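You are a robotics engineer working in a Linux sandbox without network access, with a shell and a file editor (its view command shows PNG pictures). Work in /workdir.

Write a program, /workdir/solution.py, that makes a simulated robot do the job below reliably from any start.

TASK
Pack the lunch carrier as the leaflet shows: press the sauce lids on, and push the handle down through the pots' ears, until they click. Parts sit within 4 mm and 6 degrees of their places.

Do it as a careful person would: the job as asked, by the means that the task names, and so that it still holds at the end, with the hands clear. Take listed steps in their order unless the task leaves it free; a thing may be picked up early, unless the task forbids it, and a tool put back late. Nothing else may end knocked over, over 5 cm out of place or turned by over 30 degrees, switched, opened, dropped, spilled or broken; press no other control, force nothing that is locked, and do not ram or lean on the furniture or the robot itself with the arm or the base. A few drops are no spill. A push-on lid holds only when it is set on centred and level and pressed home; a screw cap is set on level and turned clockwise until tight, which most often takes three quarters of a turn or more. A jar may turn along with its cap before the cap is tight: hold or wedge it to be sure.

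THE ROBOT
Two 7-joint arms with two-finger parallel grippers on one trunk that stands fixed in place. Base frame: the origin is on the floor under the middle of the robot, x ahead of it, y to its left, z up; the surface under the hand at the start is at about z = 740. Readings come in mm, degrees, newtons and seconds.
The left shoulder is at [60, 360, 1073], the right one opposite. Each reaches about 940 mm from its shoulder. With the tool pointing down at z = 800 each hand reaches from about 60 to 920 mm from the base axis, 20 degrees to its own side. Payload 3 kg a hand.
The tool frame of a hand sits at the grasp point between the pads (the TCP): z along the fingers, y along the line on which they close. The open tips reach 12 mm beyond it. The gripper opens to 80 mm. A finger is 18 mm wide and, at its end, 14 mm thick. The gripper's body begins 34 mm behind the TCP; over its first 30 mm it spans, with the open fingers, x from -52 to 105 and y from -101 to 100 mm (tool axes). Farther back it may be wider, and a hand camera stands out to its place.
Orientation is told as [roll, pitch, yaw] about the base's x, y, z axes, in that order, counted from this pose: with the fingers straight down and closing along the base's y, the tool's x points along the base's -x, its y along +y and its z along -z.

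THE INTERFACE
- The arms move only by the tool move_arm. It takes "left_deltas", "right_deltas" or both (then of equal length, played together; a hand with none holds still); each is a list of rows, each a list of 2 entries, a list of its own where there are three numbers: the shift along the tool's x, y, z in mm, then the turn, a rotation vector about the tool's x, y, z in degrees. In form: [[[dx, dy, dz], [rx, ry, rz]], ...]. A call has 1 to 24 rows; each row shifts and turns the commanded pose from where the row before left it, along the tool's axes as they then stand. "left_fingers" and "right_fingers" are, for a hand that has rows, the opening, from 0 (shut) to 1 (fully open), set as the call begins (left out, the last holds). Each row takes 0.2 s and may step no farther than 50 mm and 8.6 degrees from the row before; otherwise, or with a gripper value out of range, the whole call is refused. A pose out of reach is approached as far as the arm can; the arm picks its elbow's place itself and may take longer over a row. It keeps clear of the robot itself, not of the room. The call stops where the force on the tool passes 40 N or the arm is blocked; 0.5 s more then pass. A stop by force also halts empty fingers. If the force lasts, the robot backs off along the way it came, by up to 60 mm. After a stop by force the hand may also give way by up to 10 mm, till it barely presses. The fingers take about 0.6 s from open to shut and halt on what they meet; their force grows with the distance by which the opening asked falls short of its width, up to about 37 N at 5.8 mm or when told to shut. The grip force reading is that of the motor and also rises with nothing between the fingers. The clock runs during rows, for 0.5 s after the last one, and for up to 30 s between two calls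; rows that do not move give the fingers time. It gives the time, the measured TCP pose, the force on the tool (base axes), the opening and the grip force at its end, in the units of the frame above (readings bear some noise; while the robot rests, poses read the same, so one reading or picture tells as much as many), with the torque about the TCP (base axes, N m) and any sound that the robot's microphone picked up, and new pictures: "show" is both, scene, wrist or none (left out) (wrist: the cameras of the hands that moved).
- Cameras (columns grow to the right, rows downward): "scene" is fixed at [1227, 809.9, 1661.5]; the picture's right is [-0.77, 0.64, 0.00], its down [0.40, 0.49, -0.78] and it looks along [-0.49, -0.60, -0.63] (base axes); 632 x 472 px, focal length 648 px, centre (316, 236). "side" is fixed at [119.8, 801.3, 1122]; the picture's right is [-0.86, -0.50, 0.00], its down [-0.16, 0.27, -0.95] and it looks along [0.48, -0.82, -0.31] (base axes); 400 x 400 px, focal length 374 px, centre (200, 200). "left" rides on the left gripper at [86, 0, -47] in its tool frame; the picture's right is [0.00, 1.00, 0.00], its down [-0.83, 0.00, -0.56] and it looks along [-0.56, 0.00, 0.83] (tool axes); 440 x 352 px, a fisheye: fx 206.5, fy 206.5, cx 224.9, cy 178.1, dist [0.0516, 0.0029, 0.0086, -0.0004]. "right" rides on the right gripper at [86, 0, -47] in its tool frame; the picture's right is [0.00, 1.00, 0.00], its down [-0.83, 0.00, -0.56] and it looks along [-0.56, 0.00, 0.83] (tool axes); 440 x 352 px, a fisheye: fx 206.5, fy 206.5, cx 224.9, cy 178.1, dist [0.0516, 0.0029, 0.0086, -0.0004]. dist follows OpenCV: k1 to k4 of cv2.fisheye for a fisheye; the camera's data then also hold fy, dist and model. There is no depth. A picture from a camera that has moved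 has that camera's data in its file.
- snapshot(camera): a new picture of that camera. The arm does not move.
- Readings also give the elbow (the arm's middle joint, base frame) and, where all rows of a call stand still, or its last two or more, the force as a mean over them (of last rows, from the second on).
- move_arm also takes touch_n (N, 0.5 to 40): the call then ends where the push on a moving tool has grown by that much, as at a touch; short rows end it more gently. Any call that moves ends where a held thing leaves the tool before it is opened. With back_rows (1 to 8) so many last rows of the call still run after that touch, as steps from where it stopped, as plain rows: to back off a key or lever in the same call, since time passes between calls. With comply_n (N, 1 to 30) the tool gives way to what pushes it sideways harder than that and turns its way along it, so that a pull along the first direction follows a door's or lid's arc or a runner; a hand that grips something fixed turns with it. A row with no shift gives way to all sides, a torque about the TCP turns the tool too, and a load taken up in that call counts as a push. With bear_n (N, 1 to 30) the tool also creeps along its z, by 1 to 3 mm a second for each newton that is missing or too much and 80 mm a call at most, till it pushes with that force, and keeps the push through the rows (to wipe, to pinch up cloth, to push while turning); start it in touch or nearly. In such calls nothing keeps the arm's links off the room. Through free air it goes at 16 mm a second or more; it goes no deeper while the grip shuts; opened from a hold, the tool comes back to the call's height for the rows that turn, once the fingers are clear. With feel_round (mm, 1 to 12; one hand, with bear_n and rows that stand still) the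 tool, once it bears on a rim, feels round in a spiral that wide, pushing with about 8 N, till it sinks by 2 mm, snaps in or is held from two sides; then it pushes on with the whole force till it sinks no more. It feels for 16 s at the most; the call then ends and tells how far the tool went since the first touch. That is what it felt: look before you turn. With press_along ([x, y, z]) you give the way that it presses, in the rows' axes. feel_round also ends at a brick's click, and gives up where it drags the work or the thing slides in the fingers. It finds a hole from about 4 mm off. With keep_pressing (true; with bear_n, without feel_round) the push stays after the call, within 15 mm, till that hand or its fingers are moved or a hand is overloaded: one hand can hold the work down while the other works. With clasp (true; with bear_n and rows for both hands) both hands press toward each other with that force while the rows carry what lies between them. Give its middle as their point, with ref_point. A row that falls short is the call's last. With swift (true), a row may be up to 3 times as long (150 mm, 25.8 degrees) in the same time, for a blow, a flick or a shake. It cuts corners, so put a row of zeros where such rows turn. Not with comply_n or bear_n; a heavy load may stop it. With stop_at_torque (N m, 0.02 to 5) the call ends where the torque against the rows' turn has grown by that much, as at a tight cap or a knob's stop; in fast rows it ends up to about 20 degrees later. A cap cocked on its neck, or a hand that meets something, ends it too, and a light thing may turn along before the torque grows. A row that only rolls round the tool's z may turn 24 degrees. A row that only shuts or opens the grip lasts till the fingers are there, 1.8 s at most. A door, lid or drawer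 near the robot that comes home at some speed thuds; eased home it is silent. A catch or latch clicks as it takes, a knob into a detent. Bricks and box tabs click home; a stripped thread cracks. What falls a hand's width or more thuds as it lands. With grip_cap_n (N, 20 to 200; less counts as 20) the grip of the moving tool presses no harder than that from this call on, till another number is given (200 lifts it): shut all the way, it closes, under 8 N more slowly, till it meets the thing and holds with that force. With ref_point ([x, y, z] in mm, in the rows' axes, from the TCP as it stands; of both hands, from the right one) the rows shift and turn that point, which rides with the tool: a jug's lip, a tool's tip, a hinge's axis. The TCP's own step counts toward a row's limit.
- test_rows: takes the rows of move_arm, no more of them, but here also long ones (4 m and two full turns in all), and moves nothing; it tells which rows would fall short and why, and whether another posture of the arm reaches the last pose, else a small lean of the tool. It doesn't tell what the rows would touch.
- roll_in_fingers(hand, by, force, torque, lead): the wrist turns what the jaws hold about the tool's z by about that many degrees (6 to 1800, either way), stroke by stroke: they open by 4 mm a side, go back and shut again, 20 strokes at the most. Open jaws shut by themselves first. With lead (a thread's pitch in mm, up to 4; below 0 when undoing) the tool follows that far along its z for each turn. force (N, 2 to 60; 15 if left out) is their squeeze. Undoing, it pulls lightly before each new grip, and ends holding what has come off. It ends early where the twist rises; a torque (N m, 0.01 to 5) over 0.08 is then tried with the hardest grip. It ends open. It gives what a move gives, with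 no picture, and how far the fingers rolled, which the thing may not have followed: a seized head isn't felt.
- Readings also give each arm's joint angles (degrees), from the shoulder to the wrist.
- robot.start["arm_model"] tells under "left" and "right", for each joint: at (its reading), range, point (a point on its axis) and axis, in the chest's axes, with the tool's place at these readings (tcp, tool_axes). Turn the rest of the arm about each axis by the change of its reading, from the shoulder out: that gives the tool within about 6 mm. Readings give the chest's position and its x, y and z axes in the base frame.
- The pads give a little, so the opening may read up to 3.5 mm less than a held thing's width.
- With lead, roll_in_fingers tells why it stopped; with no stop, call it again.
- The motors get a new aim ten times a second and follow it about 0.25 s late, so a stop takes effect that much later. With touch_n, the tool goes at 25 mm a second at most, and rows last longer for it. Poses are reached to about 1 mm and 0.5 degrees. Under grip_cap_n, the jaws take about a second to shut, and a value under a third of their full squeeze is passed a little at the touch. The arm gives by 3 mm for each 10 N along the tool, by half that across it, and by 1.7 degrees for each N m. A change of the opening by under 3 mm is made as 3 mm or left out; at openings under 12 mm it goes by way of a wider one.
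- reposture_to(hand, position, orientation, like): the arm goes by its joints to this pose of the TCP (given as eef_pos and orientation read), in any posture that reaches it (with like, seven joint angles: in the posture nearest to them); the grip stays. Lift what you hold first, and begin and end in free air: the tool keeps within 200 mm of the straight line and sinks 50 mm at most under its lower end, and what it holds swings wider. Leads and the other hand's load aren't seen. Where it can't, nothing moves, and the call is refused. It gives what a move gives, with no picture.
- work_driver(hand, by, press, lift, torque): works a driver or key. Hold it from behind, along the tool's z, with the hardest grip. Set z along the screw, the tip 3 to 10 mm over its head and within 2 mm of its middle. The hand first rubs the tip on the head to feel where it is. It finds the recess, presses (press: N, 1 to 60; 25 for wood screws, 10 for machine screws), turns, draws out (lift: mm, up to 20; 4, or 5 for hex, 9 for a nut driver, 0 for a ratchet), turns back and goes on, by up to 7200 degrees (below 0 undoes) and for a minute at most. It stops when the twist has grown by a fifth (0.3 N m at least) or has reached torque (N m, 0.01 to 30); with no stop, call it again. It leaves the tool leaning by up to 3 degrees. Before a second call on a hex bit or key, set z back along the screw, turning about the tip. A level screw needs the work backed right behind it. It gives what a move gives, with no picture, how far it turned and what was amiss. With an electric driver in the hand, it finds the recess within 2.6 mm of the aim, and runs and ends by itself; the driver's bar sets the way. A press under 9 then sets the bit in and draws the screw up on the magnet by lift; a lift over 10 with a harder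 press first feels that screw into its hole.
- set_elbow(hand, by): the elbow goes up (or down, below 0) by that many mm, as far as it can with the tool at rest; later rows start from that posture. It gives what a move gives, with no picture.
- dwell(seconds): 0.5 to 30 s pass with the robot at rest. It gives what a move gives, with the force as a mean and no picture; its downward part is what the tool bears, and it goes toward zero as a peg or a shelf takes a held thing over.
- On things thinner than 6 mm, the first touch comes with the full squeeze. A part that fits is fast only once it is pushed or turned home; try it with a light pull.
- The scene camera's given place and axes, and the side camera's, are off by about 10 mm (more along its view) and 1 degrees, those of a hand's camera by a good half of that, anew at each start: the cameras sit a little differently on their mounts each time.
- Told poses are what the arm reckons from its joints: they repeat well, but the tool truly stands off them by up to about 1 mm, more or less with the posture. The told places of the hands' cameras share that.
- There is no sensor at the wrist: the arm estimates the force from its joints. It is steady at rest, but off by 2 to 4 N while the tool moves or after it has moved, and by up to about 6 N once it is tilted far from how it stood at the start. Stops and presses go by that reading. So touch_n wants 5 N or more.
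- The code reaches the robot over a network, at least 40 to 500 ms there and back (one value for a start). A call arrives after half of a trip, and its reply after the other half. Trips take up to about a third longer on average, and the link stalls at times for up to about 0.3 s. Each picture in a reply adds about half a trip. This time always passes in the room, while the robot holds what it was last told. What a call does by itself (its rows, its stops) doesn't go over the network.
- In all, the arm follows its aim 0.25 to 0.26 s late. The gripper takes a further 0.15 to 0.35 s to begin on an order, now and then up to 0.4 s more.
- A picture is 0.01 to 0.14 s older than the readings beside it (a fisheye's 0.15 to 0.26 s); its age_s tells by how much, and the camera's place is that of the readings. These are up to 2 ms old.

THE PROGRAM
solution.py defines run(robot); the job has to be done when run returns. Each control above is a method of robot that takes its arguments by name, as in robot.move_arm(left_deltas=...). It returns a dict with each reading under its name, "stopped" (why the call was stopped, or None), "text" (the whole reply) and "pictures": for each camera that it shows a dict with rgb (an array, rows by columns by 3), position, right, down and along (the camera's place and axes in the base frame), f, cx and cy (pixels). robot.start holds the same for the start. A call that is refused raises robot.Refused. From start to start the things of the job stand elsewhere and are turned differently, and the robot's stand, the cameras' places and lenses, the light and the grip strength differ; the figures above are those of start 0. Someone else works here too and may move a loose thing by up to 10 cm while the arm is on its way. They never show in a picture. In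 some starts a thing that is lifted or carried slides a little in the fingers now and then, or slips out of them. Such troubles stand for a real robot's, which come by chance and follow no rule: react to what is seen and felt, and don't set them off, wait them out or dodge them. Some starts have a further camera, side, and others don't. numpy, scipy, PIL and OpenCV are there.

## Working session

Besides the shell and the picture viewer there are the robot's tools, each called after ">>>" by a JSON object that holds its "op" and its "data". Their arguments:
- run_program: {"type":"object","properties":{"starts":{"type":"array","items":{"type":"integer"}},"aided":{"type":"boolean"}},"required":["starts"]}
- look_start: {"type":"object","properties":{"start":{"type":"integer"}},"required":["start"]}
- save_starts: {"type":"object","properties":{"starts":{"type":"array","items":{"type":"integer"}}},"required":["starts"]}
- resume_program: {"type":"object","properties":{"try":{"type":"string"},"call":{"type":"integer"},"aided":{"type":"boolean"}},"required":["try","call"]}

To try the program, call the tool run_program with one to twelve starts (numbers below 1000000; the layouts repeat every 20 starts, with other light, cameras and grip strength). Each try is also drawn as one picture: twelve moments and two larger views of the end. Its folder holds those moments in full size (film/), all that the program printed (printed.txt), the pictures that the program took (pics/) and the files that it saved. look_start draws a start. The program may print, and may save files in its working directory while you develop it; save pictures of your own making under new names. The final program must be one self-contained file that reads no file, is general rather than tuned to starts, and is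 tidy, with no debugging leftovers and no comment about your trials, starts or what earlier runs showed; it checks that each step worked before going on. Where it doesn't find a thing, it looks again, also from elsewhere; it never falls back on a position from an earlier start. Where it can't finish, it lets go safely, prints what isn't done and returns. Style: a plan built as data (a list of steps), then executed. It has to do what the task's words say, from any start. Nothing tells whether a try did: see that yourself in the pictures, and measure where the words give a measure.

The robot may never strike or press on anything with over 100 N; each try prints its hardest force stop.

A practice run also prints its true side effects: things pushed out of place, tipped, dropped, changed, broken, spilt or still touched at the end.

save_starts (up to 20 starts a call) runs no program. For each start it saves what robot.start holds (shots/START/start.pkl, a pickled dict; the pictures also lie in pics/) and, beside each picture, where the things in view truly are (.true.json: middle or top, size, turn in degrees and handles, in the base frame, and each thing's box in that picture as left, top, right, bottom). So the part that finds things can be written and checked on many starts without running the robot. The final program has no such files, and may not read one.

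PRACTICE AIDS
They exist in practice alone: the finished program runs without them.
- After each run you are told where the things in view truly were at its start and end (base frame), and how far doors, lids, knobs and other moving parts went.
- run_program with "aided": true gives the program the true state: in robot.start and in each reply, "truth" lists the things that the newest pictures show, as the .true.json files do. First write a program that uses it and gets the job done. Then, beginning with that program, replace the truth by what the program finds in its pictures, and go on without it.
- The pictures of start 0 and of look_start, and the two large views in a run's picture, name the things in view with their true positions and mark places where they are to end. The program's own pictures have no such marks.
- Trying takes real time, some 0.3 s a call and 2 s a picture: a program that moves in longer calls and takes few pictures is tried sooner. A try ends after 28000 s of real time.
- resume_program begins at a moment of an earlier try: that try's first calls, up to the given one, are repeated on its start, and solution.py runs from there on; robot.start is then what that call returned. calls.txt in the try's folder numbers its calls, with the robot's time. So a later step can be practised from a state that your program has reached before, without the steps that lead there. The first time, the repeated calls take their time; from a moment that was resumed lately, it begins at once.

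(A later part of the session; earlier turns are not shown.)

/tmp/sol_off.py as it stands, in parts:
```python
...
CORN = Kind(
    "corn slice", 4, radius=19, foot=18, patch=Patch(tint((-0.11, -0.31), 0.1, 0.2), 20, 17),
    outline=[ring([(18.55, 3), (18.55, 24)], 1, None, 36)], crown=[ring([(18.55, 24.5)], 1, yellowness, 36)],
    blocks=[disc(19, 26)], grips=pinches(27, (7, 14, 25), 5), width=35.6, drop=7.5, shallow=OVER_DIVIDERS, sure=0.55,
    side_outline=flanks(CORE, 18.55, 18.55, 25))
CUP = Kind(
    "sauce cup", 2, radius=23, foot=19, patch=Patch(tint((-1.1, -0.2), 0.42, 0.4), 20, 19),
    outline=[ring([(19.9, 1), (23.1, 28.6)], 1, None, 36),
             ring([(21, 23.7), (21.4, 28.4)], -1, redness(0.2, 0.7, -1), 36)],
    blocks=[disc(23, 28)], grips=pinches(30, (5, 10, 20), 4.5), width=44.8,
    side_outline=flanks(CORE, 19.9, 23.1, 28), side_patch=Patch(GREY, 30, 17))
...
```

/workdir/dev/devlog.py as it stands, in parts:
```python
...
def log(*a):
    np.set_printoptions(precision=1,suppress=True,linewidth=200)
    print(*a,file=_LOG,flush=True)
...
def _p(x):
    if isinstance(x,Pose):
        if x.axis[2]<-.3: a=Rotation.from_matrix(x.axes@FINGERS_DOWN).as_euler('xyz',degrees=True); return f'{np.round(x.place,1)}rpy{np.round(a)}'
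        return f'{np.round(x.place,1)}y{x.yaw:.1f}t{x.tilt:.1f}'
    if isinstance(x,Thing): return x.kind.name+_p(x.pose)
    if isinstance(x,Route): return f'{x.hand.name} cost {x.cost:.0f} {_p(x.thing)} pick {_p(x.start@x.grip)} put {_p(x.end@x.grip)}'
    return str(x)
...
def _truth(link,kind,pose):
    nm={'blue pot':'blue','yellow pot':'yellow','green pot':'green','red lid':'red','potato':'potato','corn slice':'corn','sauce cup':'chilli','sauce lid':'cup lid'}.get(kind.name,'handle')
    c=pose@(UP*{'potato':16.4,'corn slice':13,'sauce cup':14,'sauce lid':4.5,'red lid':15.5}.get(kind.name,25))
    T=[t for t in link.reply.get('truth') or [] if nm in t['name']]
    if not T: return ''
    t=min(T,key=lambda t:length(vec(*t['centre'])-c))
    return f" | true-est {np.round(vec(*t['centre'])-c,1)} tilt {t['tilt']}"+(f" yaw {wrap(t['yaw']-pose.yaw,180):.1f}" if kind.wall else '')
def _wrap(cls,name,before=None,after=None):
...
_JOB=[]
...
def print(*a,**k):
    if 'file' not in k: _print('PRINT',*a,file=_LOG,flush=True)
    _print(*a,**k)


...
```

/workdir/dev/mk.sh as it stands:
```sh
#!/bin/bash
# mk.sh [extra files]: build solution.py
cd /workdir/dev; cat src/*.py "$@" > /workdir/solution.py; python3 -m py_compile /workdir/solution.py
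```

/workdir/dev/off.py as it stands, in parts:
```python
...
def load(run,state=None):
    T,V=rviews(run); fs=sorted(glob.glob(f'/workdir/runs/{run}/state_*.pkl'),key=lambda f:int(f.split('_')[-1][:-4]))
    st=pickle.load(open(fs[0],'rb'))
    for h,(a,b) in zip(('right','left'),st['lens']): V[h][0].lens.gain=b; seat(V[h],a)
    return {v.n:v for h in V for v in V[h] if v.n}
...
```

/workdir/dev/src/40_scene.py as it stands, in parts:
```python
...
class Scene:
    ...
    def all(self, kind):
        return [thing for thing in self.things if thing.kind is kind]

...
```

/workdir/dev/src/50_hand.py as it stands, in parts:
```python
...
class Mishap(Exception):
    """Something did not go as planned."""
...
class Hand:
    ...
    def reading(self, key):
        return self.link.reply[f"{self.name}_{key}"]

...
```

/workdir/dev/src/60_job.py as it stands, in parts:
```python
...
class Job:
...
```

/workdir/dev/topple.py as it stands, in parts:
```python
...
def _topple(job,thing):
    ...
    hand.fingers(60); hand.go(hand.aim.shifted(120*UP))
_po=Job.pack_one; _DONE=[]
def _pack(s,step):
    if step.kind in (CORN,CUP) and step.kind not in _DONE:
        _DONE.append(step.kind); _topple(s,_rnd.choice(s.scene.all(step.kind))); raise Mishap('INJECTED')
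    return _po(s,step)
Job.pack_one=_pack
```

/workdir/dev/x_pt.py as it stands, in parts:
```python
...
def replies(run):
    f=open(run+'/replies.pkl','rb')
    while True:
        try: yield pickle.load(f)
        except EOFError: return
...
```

```bash
cd /workdir/dev; f=../runs/037_start1232/log.txt; n=$(grep -n "TAG take.*sauce lid" $f | head -1 | cut -d: -f1); m=$(grep -n "TAG take.*red lid" $f | head -1 | cut -d: -f1); sed -n "${n},${m}p" $f | sed 's/  */ /g' | grep -v "wrist\|STATE" | cut -c1-175; python3 - <<'EOF'
import pickle,numpy as np
f=open('/workdir/runs/037_start1232/replies.pkl','rb'); last=None
while True:
    try:n,name,kw,q=pickle.load(f)
    except EOFError: break
    T=[(t['centre'],t['tilt']) for t in q.get('truth') or [] if ('cup' in t['name']) and t['centre'][2]>850]
    if T and T!=last and 315<n<385: print(n,T)
    last=T or last
EOF
```

```text
TAG take left cost 31 sauce lid[490.8 349.5 747.9]y-0.0t0.0 pick [490.8 349.5 761.5]rpy[ 0. 0. -75.] put [639.6 -20.9 880.8]rpy[ 0. 0. -90.]
 #310 l t651 n16 {'fingers': 0.76} [491.2, 350.2, 889.1] [0.2, -0.3, -75.0] F [-1.1, -0.6, -0.5] g 60.5 0.0
 #312 l t654 n6 [489.8, 349.3, 801.9] [0.1, -0.1, -75.1] F [0.8, -0.1, 0.9] g 60.5 0.1
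 #314 l t657 n6 {'touch_n': 10} [489.7, 349.9, 781.0] [-0.2, 0.2, -75.1] F [0.3, 0.2, 1.4] g 60.5 0.1
 #315 l t659 n7 {'touch_n': 7} [490.0, 349.6, 761.8] [-0.2, 0.3, -75.1] F [-1.3, 0.3, 0.5] g 60.5 0.0
 #316 l t661 n5 {'grip_cap_n': 20.0, 'fingers': 0.0} [489.9, 349.7, 761.1] [-0.2, 0.2, -75.1] F [-1.6, 0.1, 0.1] g 50.0 20.1
 #317 l t663 n6 [489.8, 350.0, 786.6] [-0.2, 0.2, -75.1] F [1.5, -0.5, 0.5] g 50.0 20.5
TOOK True sauce lid[490. 349.5 747.5]y-75.0t0.1 | true-est [ 0. 0.5 26. ] tilt 0
TAG set sauce lid
 #318 l t667 n15 [603.6, -56.4, 980.3] [0.1, 0.5, -90.3] F [0.1, -0.8, 0.7] g 50.0 20.5
HOLD sauce lid slide 0.0 agree 0.89 used False | true-est [0.4 0.3 0.7] tilt 0
FOLLOW True green pot[638.8 -51.9 837.7]y89.8t0.1 moved [0.3 0.1] 0.0 agree 0.73 | true-est [0.2 0.9 0.3] tilt 0 yaw 0.2
 #320 l t669 n2 [639.8, -21.8, 929.3] [-0.2, 0.3, -90.3] F [-0.3, 0.5, 1.3] g 50.0 20.6
 #321 l t670 n2 [639.4, -21.4, 902.9] [-0.3, 0.4, -90.3] F [-1.7, -0.7, 1.2] g 50.0 20.5
 #322 l t672 n8 {'touch_n': 7} [639.7, -21.5, 884.1] [-0.2, 0.5, -90.3] F [0.1, -0.2, 3.1] g 50.0 19.7
LOWER short 0.1 end [639.8 -21.1 867.2]y-90.2t0.1 is [639.6 -21.6 869.8]y-90.2t0.3
THREAD True calls 3 is [639.6 -21.6 869.8]y-90.2t0.3
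 #323 l t674 n5 {'fingers': 0.68} [639.6, -21.5, 883.2] [-0.2, 0.5, -90.3] F [0.3, 0.8, 1.0] g 54.9 0.0
 #324 l t676 n6 [639.6, -21.3, 928.2] [-0.2, 0.4, -90.3] F [-2.1, -0.3, -1.0] g 54.9 0.1
TAG inspect sauce lid
 #325 l t678 n9 [605.8, -79.2, 965.6] [-0.1, 18.2, -119.8] F [0.4, -0.1, 0.5] g 54.9 0.0
FOLLOW True green pot[638.9 -52. 837.7]y90.0t0.1 moved [ 0.2 -0. ] 0.2 agree 0.95 | true-est [0.2 1. 0.3] tilt 0 yaw -0.0
CHECK sauce lid err [ 1.6 -0.4 0. ]y-0.0t0.0 agree 0.91 shift [-0.2 1.3] | true-est [0.5 0.4 2.3] tilt 6
 #327 l t682 n9 {'fingers': 0.0} [639.1, -22.6, 931.4] [0.1, 0.0, -90.2] F [-1.6, 1.0, -0.5] g 10.1 0.1
 #328 l t684 n6 [639.4, -22.8, 894.6] [0.1, 0.0, -90.3] F [-1.1, -0.6, 1.0] g 0.0 19.7
TAG press
 #329 l t685 n5 {'bear_n': 6} [639.3, -22.5, 888.8] [0.1, 0.0, -90.3] F [-0.7, -0.6, 2.5] g 0.0 19.8 heard: snap
 #330 l t687 n7 {'bear_n': 24} [639.7, -22.7, 888.3] [0.7, -0.2, -90.3] F [-2.8, 1.5, 24.2] g 0.0 19.8
 #331 l t689 n4 {'bear_n': 6} [639.5, -22.5, 888.7] [0.3, -0.1, -90.3] F [0.8, -2.6, 5.9] g 0.0 20.2
PRESS True z 888.7
 #332 l t691 n7 [638.6, -23.0, 935.8] [0.1, 0.0, -90.3] F [0.5, -1.4, -0.6] g 0.0 19.7
TAG take right cost 42 sauce lid[437.8 259. 745.9]y0.0t17.5 pick [433.7 258.9 758.9]rpy[ -1. 17. -180.] put [638.8 -81.7 880.8]rpy[-0. -0. 90.]
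 #333 l t695 n18 [477.8, 519.9, 1039.9] [0.1, -0.1, 0.2] F [-1.5, -0.8, 2.3] g 0.0 19.9
 #334 r t701 n24 {'fingers': 0.76} [434.9, 168.5, 906.6] [-5.7, 13.9, 159.3] F [0.0, -0.5, -0.3] g 59.8 0.1
 #335 r t702 n4 {'fingers': 0.76} [428.8, 258.1, 888.1] [-0.6, 17.1, -179.8] F [1.3, -2.2, 0.0] g 59.8 0.0
 #337 r t705 n6 [421.1, 260.3, 798.0] [-1.3, 18.0, 179.9] F [-0.3, -0.5, 0.1] g 59.8 0.1
 #339 r t708 n6 {'touch_n': 10} [427.3, 260.1, 777.5] [-0.5, 17.0, -179.9] F [0.5, -0.9, 0.0] g 59.8 0.0
 #340 r t710 n8 {'touch_n': 7} [433.3, 260.2, 758.6] [-0.5, 17.0, -179.9] F [0.6, -1.2, -0.3] g 59.8 0.0
 #341 r t712 n5 {'grip_cap_n': 20.0, 'fingers': 0.0} [433.3, 260.5, 758.7] [-0.4, 16.5, -179.8] F [-0.2, -0.3, -0.5] g 49.7 20.3
 #342 r t714 n6 [433.6, 260.3, 783.8] [-0.4, 16.5, -179.8] F [0.8, -1.2, -0.4] g 49.7 20.2
TOOK True sauce lid[437.1 260.6 745.2]y-180.0t16.7 | true-est [ 1.2 -0.5 26.5] tilt 16
TAG aside [480. 259. 748.]y105.0t0.0
 #343 r t718 n15 [479.6, 259.3, 808.4] [-0.1, 0.4, 105.2] F [1.0, 0.3, -0.2] g 49.7 20.8
 #344 r t719 n2 [480.5, 259.3, 784.6] [-0.2, 0.4, 105.3] F [1.5, -0.6, 0.3] g 49.7 19.7
 #345 r t721 n9 {'touch_n': 7} [480.6, 259.0, 763.7] [-0.1, 0.4, 105.3] F [1.1, 0.0, 1.0] g 49.7 20.4
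LOWER short 0.3 end [480. 259. 748.]y105.0t0.0 is [480.6 259.2 749.8]y105.2t0.1
 #346 r t723 n5 {'fingers': 0.68} [480.6, 258.9, 763.7] [-0.1, 0.4, 105.3] F [1.1, -0.1, 1.0] g 54.6 0.1
 #347 r t725 n6 [480.0, 258.4, 808.4] [-0.1, 0.4, 105.2] F [1.0, 0.2, -1.3] g 54.6 0.1
TAG take right cost 26 sauce lid[480.6 259.2 748. ]y105.0t0.0 pick [480.6 259.2 761.6]rpy[ 0. 0. 105.] put [638.8 -81.7 880.8]rpy[-0. -0. 90.]
 #348 r t727 n6 {'fingers': 0.76} [480.7, 259.0, 892.2] [-0.2, 0.4, 105.2] F [1.5, -0.6, -0.4] g 60.5 0.1
 #350 r t730 n6 [481.2, 258.8, 801.5] [-0.1, 0.2, 105.0] F [0.6, -0.5, -0.2] g 60.5 0.0
 #352 r t733 n6 {'touch_n': 10} [481.0, 258.8, 781.2] [-0.1, 0.1, 105.0] F [0.7, -0.6, 0.3] g 60.5 0.0
 #353 r t735 n7 {'touch_n': 7} [481.3, 258.8, 761.6] [-0.1, 0.1, 105.0] F [1.3, -0.6, -0.1] g 60.5 0.0
 #354 r t737 n5 {'grip_cap_n': 20.0, 'fingers': 0.0} [481.3, 258.7, 761.5] [-0.1, 0.1, 105.0] F [1.2, -0.8, -0.3] g 49.7 20.2
 #355 r t739 n6 [481.0, 258.6, 786.4] [-0.1, 0.2, 105.0] F [1.0, 0.7, -1.4] g 49.7 20.2
TOOK True sauce lid[481.1 258.7 747.7]y105.0t0.1 | true-est [-0.1 -0.7 24.8] tilt 0
TAG set sauce lid
 #356 r t743 n14 [638.5, -31.7, 940.7] [-0.3, -0.2, 89.9] F [0.6, 1.3, -0.6] g 49.7 20.9
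HOLD sauce lid slide 0.0 agree 0.47 used False | true-est [ 0.4 -0.3 0.8] tilt 0
FOLLOW True green pot[638.8 -49.7 837.7]y90.0t0.1 moved [-0.1 1.9] 0.0 agree 0.75 | true-est [ 0.2 -1.2 0.3] tilt 0 yaw -0.0
 #358 r t745 n2 [638.5, -79.9, 928.3] [-0.4, -0.2, 90.0] F [0.5, -0.2, -0.4] g 49.7 20.0
 #359 r t746 n2 [638.7, -79.7, 903.5] [-0.4, -0.2, 90.0] F [0.0, 0.5, 0.0] g 49.7 20.3
 #360 r t748 n8 {'touch_n': 7} [639.2, -80.4, 884.8] [-0.3, -0.1, 90.0] F [-0.1, 0.2, 2.8] g 49.7 19.8
LOWER short 1.3 end [638.8 -80.1 867.2]y90.0t0.1 is [639.3 -80.4 870.9]y90.0t0.2
THREAD True calls 3 is [639.3 -80.4 870.9]y90.0t0.2
 #361 r t750 n5 {'fingers': 0.68} [639.3, -80.2, 883.9] [-0.3, -0.1, 90.0] F [1.1, 0.9, -0.4] g 54.6 0.1
 #362 r t752 n6 [638.5, -80.0, 928.5] [-0.3, -0.1, 90.0] F [-0.3, -0.5, -1.3] g 54.6 0.1
TAG inspect sauce lid
 #363 r t754 n6 [639.8, -12.8, 966.2] [-0.1, 17.9, 89.8] F [1.2, -1.4, -0.2] g 54.6 0.0
FOLLOW True green pot[639. -49.9 837.7]y89.5t0.1 moved [0.1 0.8] -0.5 agree 0.90 | true-est [ 0.1 -1.1 0.3] tilt 0 yaw 0.5
CHECK sauce lid err [ 1. 0.2 -0. ]y-0.0t0.0 agree 0.91 shift [-0.1 1.5] | true-est [ 0.1 -1.9 0.3] tilt 0
 #365 r t756 n6 {'fingers': 0.0} [639.0, -80.5, 932.1] [-0.2, 0.1, 89.3] F [1.0, -0.2, 0.4] g 20.3 0.2
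 #366 r t758 n6 [639.1, -80.1, 895.0] [-0.2, 0.0, 89.4] F [1.1, -0.5, 0.8] g 0.0 18.0
TAG press
 #367 r t760 n5 {'bear_n': 6} [639.4, -79.8, 888.2] [-0.3, 0.0, 89.3] F [-0.4, -1.1, 5.8] g 0.0 18.0
 #368 r t762 n7 {'bear_n': 24} [639.8, -79.6, 886.6] [-0.8, -0.2, 89.4] F [-3.6, -2.7, 24.9] g 0.0 17.9 heard: snap
 #369 r t764 n4 {'bear_n': 6} [639.8, -79.6, 887.1] [-0.4, -0.1, 89.4] F [-0.3, -0.5, 7.2] g 0.0 18.1
PRESS True z 887.1
 #370 r t766 n7 [638.0, -80.3, 934.2] [-0.2, 0.0, 89.3] F [0.5, -0.7, -1.2] g 0.0 18.0
TAG take left cost 10 red lid[750.3 315.8 746.6]y0.0t0.2 pick [750.2 315.9 772.6]rpy[ 0. -0. -30.] put [640. -49.3 908.7]rpy[ 0. 0. -75.]
318 [([640.0, -20.0, 857.0], 0), ([639.0, -81.0, 857.0], 0), ([604.0, -56.0, 971.0], 0)]
320 [([640.0, -20.0, 857.0], 0), ([639.0, -81.0, 857.0], 0), ([640.0, -21.0, 920.0], 0)]
321 [([640.0, -20.0, 857.0], 0), ([639.0, -81.0, 857.0], 0), ([639.0, -21.0, 894.0], 0)]
322 [([640.0, -20.0, 857.0], 0), ([639.0, -81.0, 857.0], 0), ([640.0, -21.0, 875.0], 0)]
323 [([640.0, -20.0, 857.0], 0), ([639.0, -81.0, 857.0], 0), ([640.0, -22.0, 874.0], 6)]
329 [([639.0, -22.0, 857.0], 0), ([639.0, -81.0, 857.0], 0), ([639.0, -22.0, 872.0], 0)]
330 [([639.0, -22.0, 857.0], 0), ([639.0, -81.0, 857.0], 0), ([639.0, -23.0, 871.0], 0)]
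331 [([639.0, -22.0, 857.0], 0), ([639.0, -81.0, 857.0], 0), ([639.0, -22.0, 872.0], 0)]
356 [([639.0, -22.0, 857.0], 0), ([639.0, -81.0, 857.0], 0), ([639.0, -22.0, 872.0], 0), ([638.0, -32.0, 932.0], 0)]
357 [([639.0, -22.0, 857.0], 0), ([639.0, -81.0, 857.0], 0), ([639.0, -22.0, 872.0], 0), ([639.0, -32.0, 932.0], 0)]
358 [([639.0, -22.0, 857.0], 0), ([639.0, -81.0, 857.0], 0), ([639.0, -22.0, 872.0], 0), ([638.0, -80.0, 919.0], 0)]
359 [([639.0, -22.0, 857.0], 0), ([639.0, -81.0, 857.0], 0), ([639.0, -22.0, 872.0], 0), ([639.0, -80.0, 895.0], 0)]
360 [([639.0, -22.0, 857.0], 0), ([639.0, -81.0, 857.0], 0), ([639.0, -22.0, 872.0], 0), ([639.0, -81.0, 875.0], 0)]
361 [([639.0, -22.0, 857.0], 0), ([639.0, -81.0, 857.0], 0), ([639.0, -22.0, 872.0], 0), ([639.0, -82.0, 872.0], 0)]
367 [([639.0, -22.0, 857.0], 0), ([639.0, -81.0, 857.0], 0), ([639.0, -22.0, 872.0], 0), ([639.0, -81.0, 872.0], 0)]
368 [([639.0, -22.0, 857.0], 0), ([640.0, -81.0, 857.0], 0), ([639.0, -22.0, 872.0], 0), ([640.0, -81.0, 870.0], 0)]
370 [([639.0, -22.0, 857.0], 0), ([639.0, -81.0, 857.0], 0), ([639.0, -22.0, 872.0], 0), ([639.0, -81.0, 870.0], 0)]
```

```bash
cd /workdir/dev; python3 - <<'EOF'
s=open('topple.py').read()
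s=s[:s.index('_po=Job.pack_one')]+'''_po=Job.pack_one; _DONE=[]
def _pack(s,step):
    left=[t for t in s.scene.all(step.kind) if not t.done]
    key=(step.kind,len(left))
    if key in ((CORN,4),(CORN,2),(CUP,1)) and key not in _DONE and not any(t.packed or t.toppled for t in left):
        _DONE.append(key); _topple(s,_rnd.choice(left))
        if key!=(CORN,2): raise Mishap('INJECTED')
    return _po(s,step)
Job.pack_one=_pack
_ft=find_top
def find_top(t,v,a):
    _ft(t,v,a)
    if t.kind is CORN and a<.75: log(f'FINDTOP {a:.2f} {t.toppled} {_p(t)}'+_truth(_JOB[0].link,t.kind,t.pose))
_wrap(Hand,'unwind',lambda s:f"UNWIND {s.name} {_p(s.pose)} {s.reading('joint angles')}",lambda s,m,r:f"UNWOUND {_p(s.pose)} {s.reading('joint angles')}")
PLAN=PLAN[:5]
'''
open('topple.py','w').write(s)
EOF
./mk.sh devlog.py topple.py
```

```text
(no output)
```

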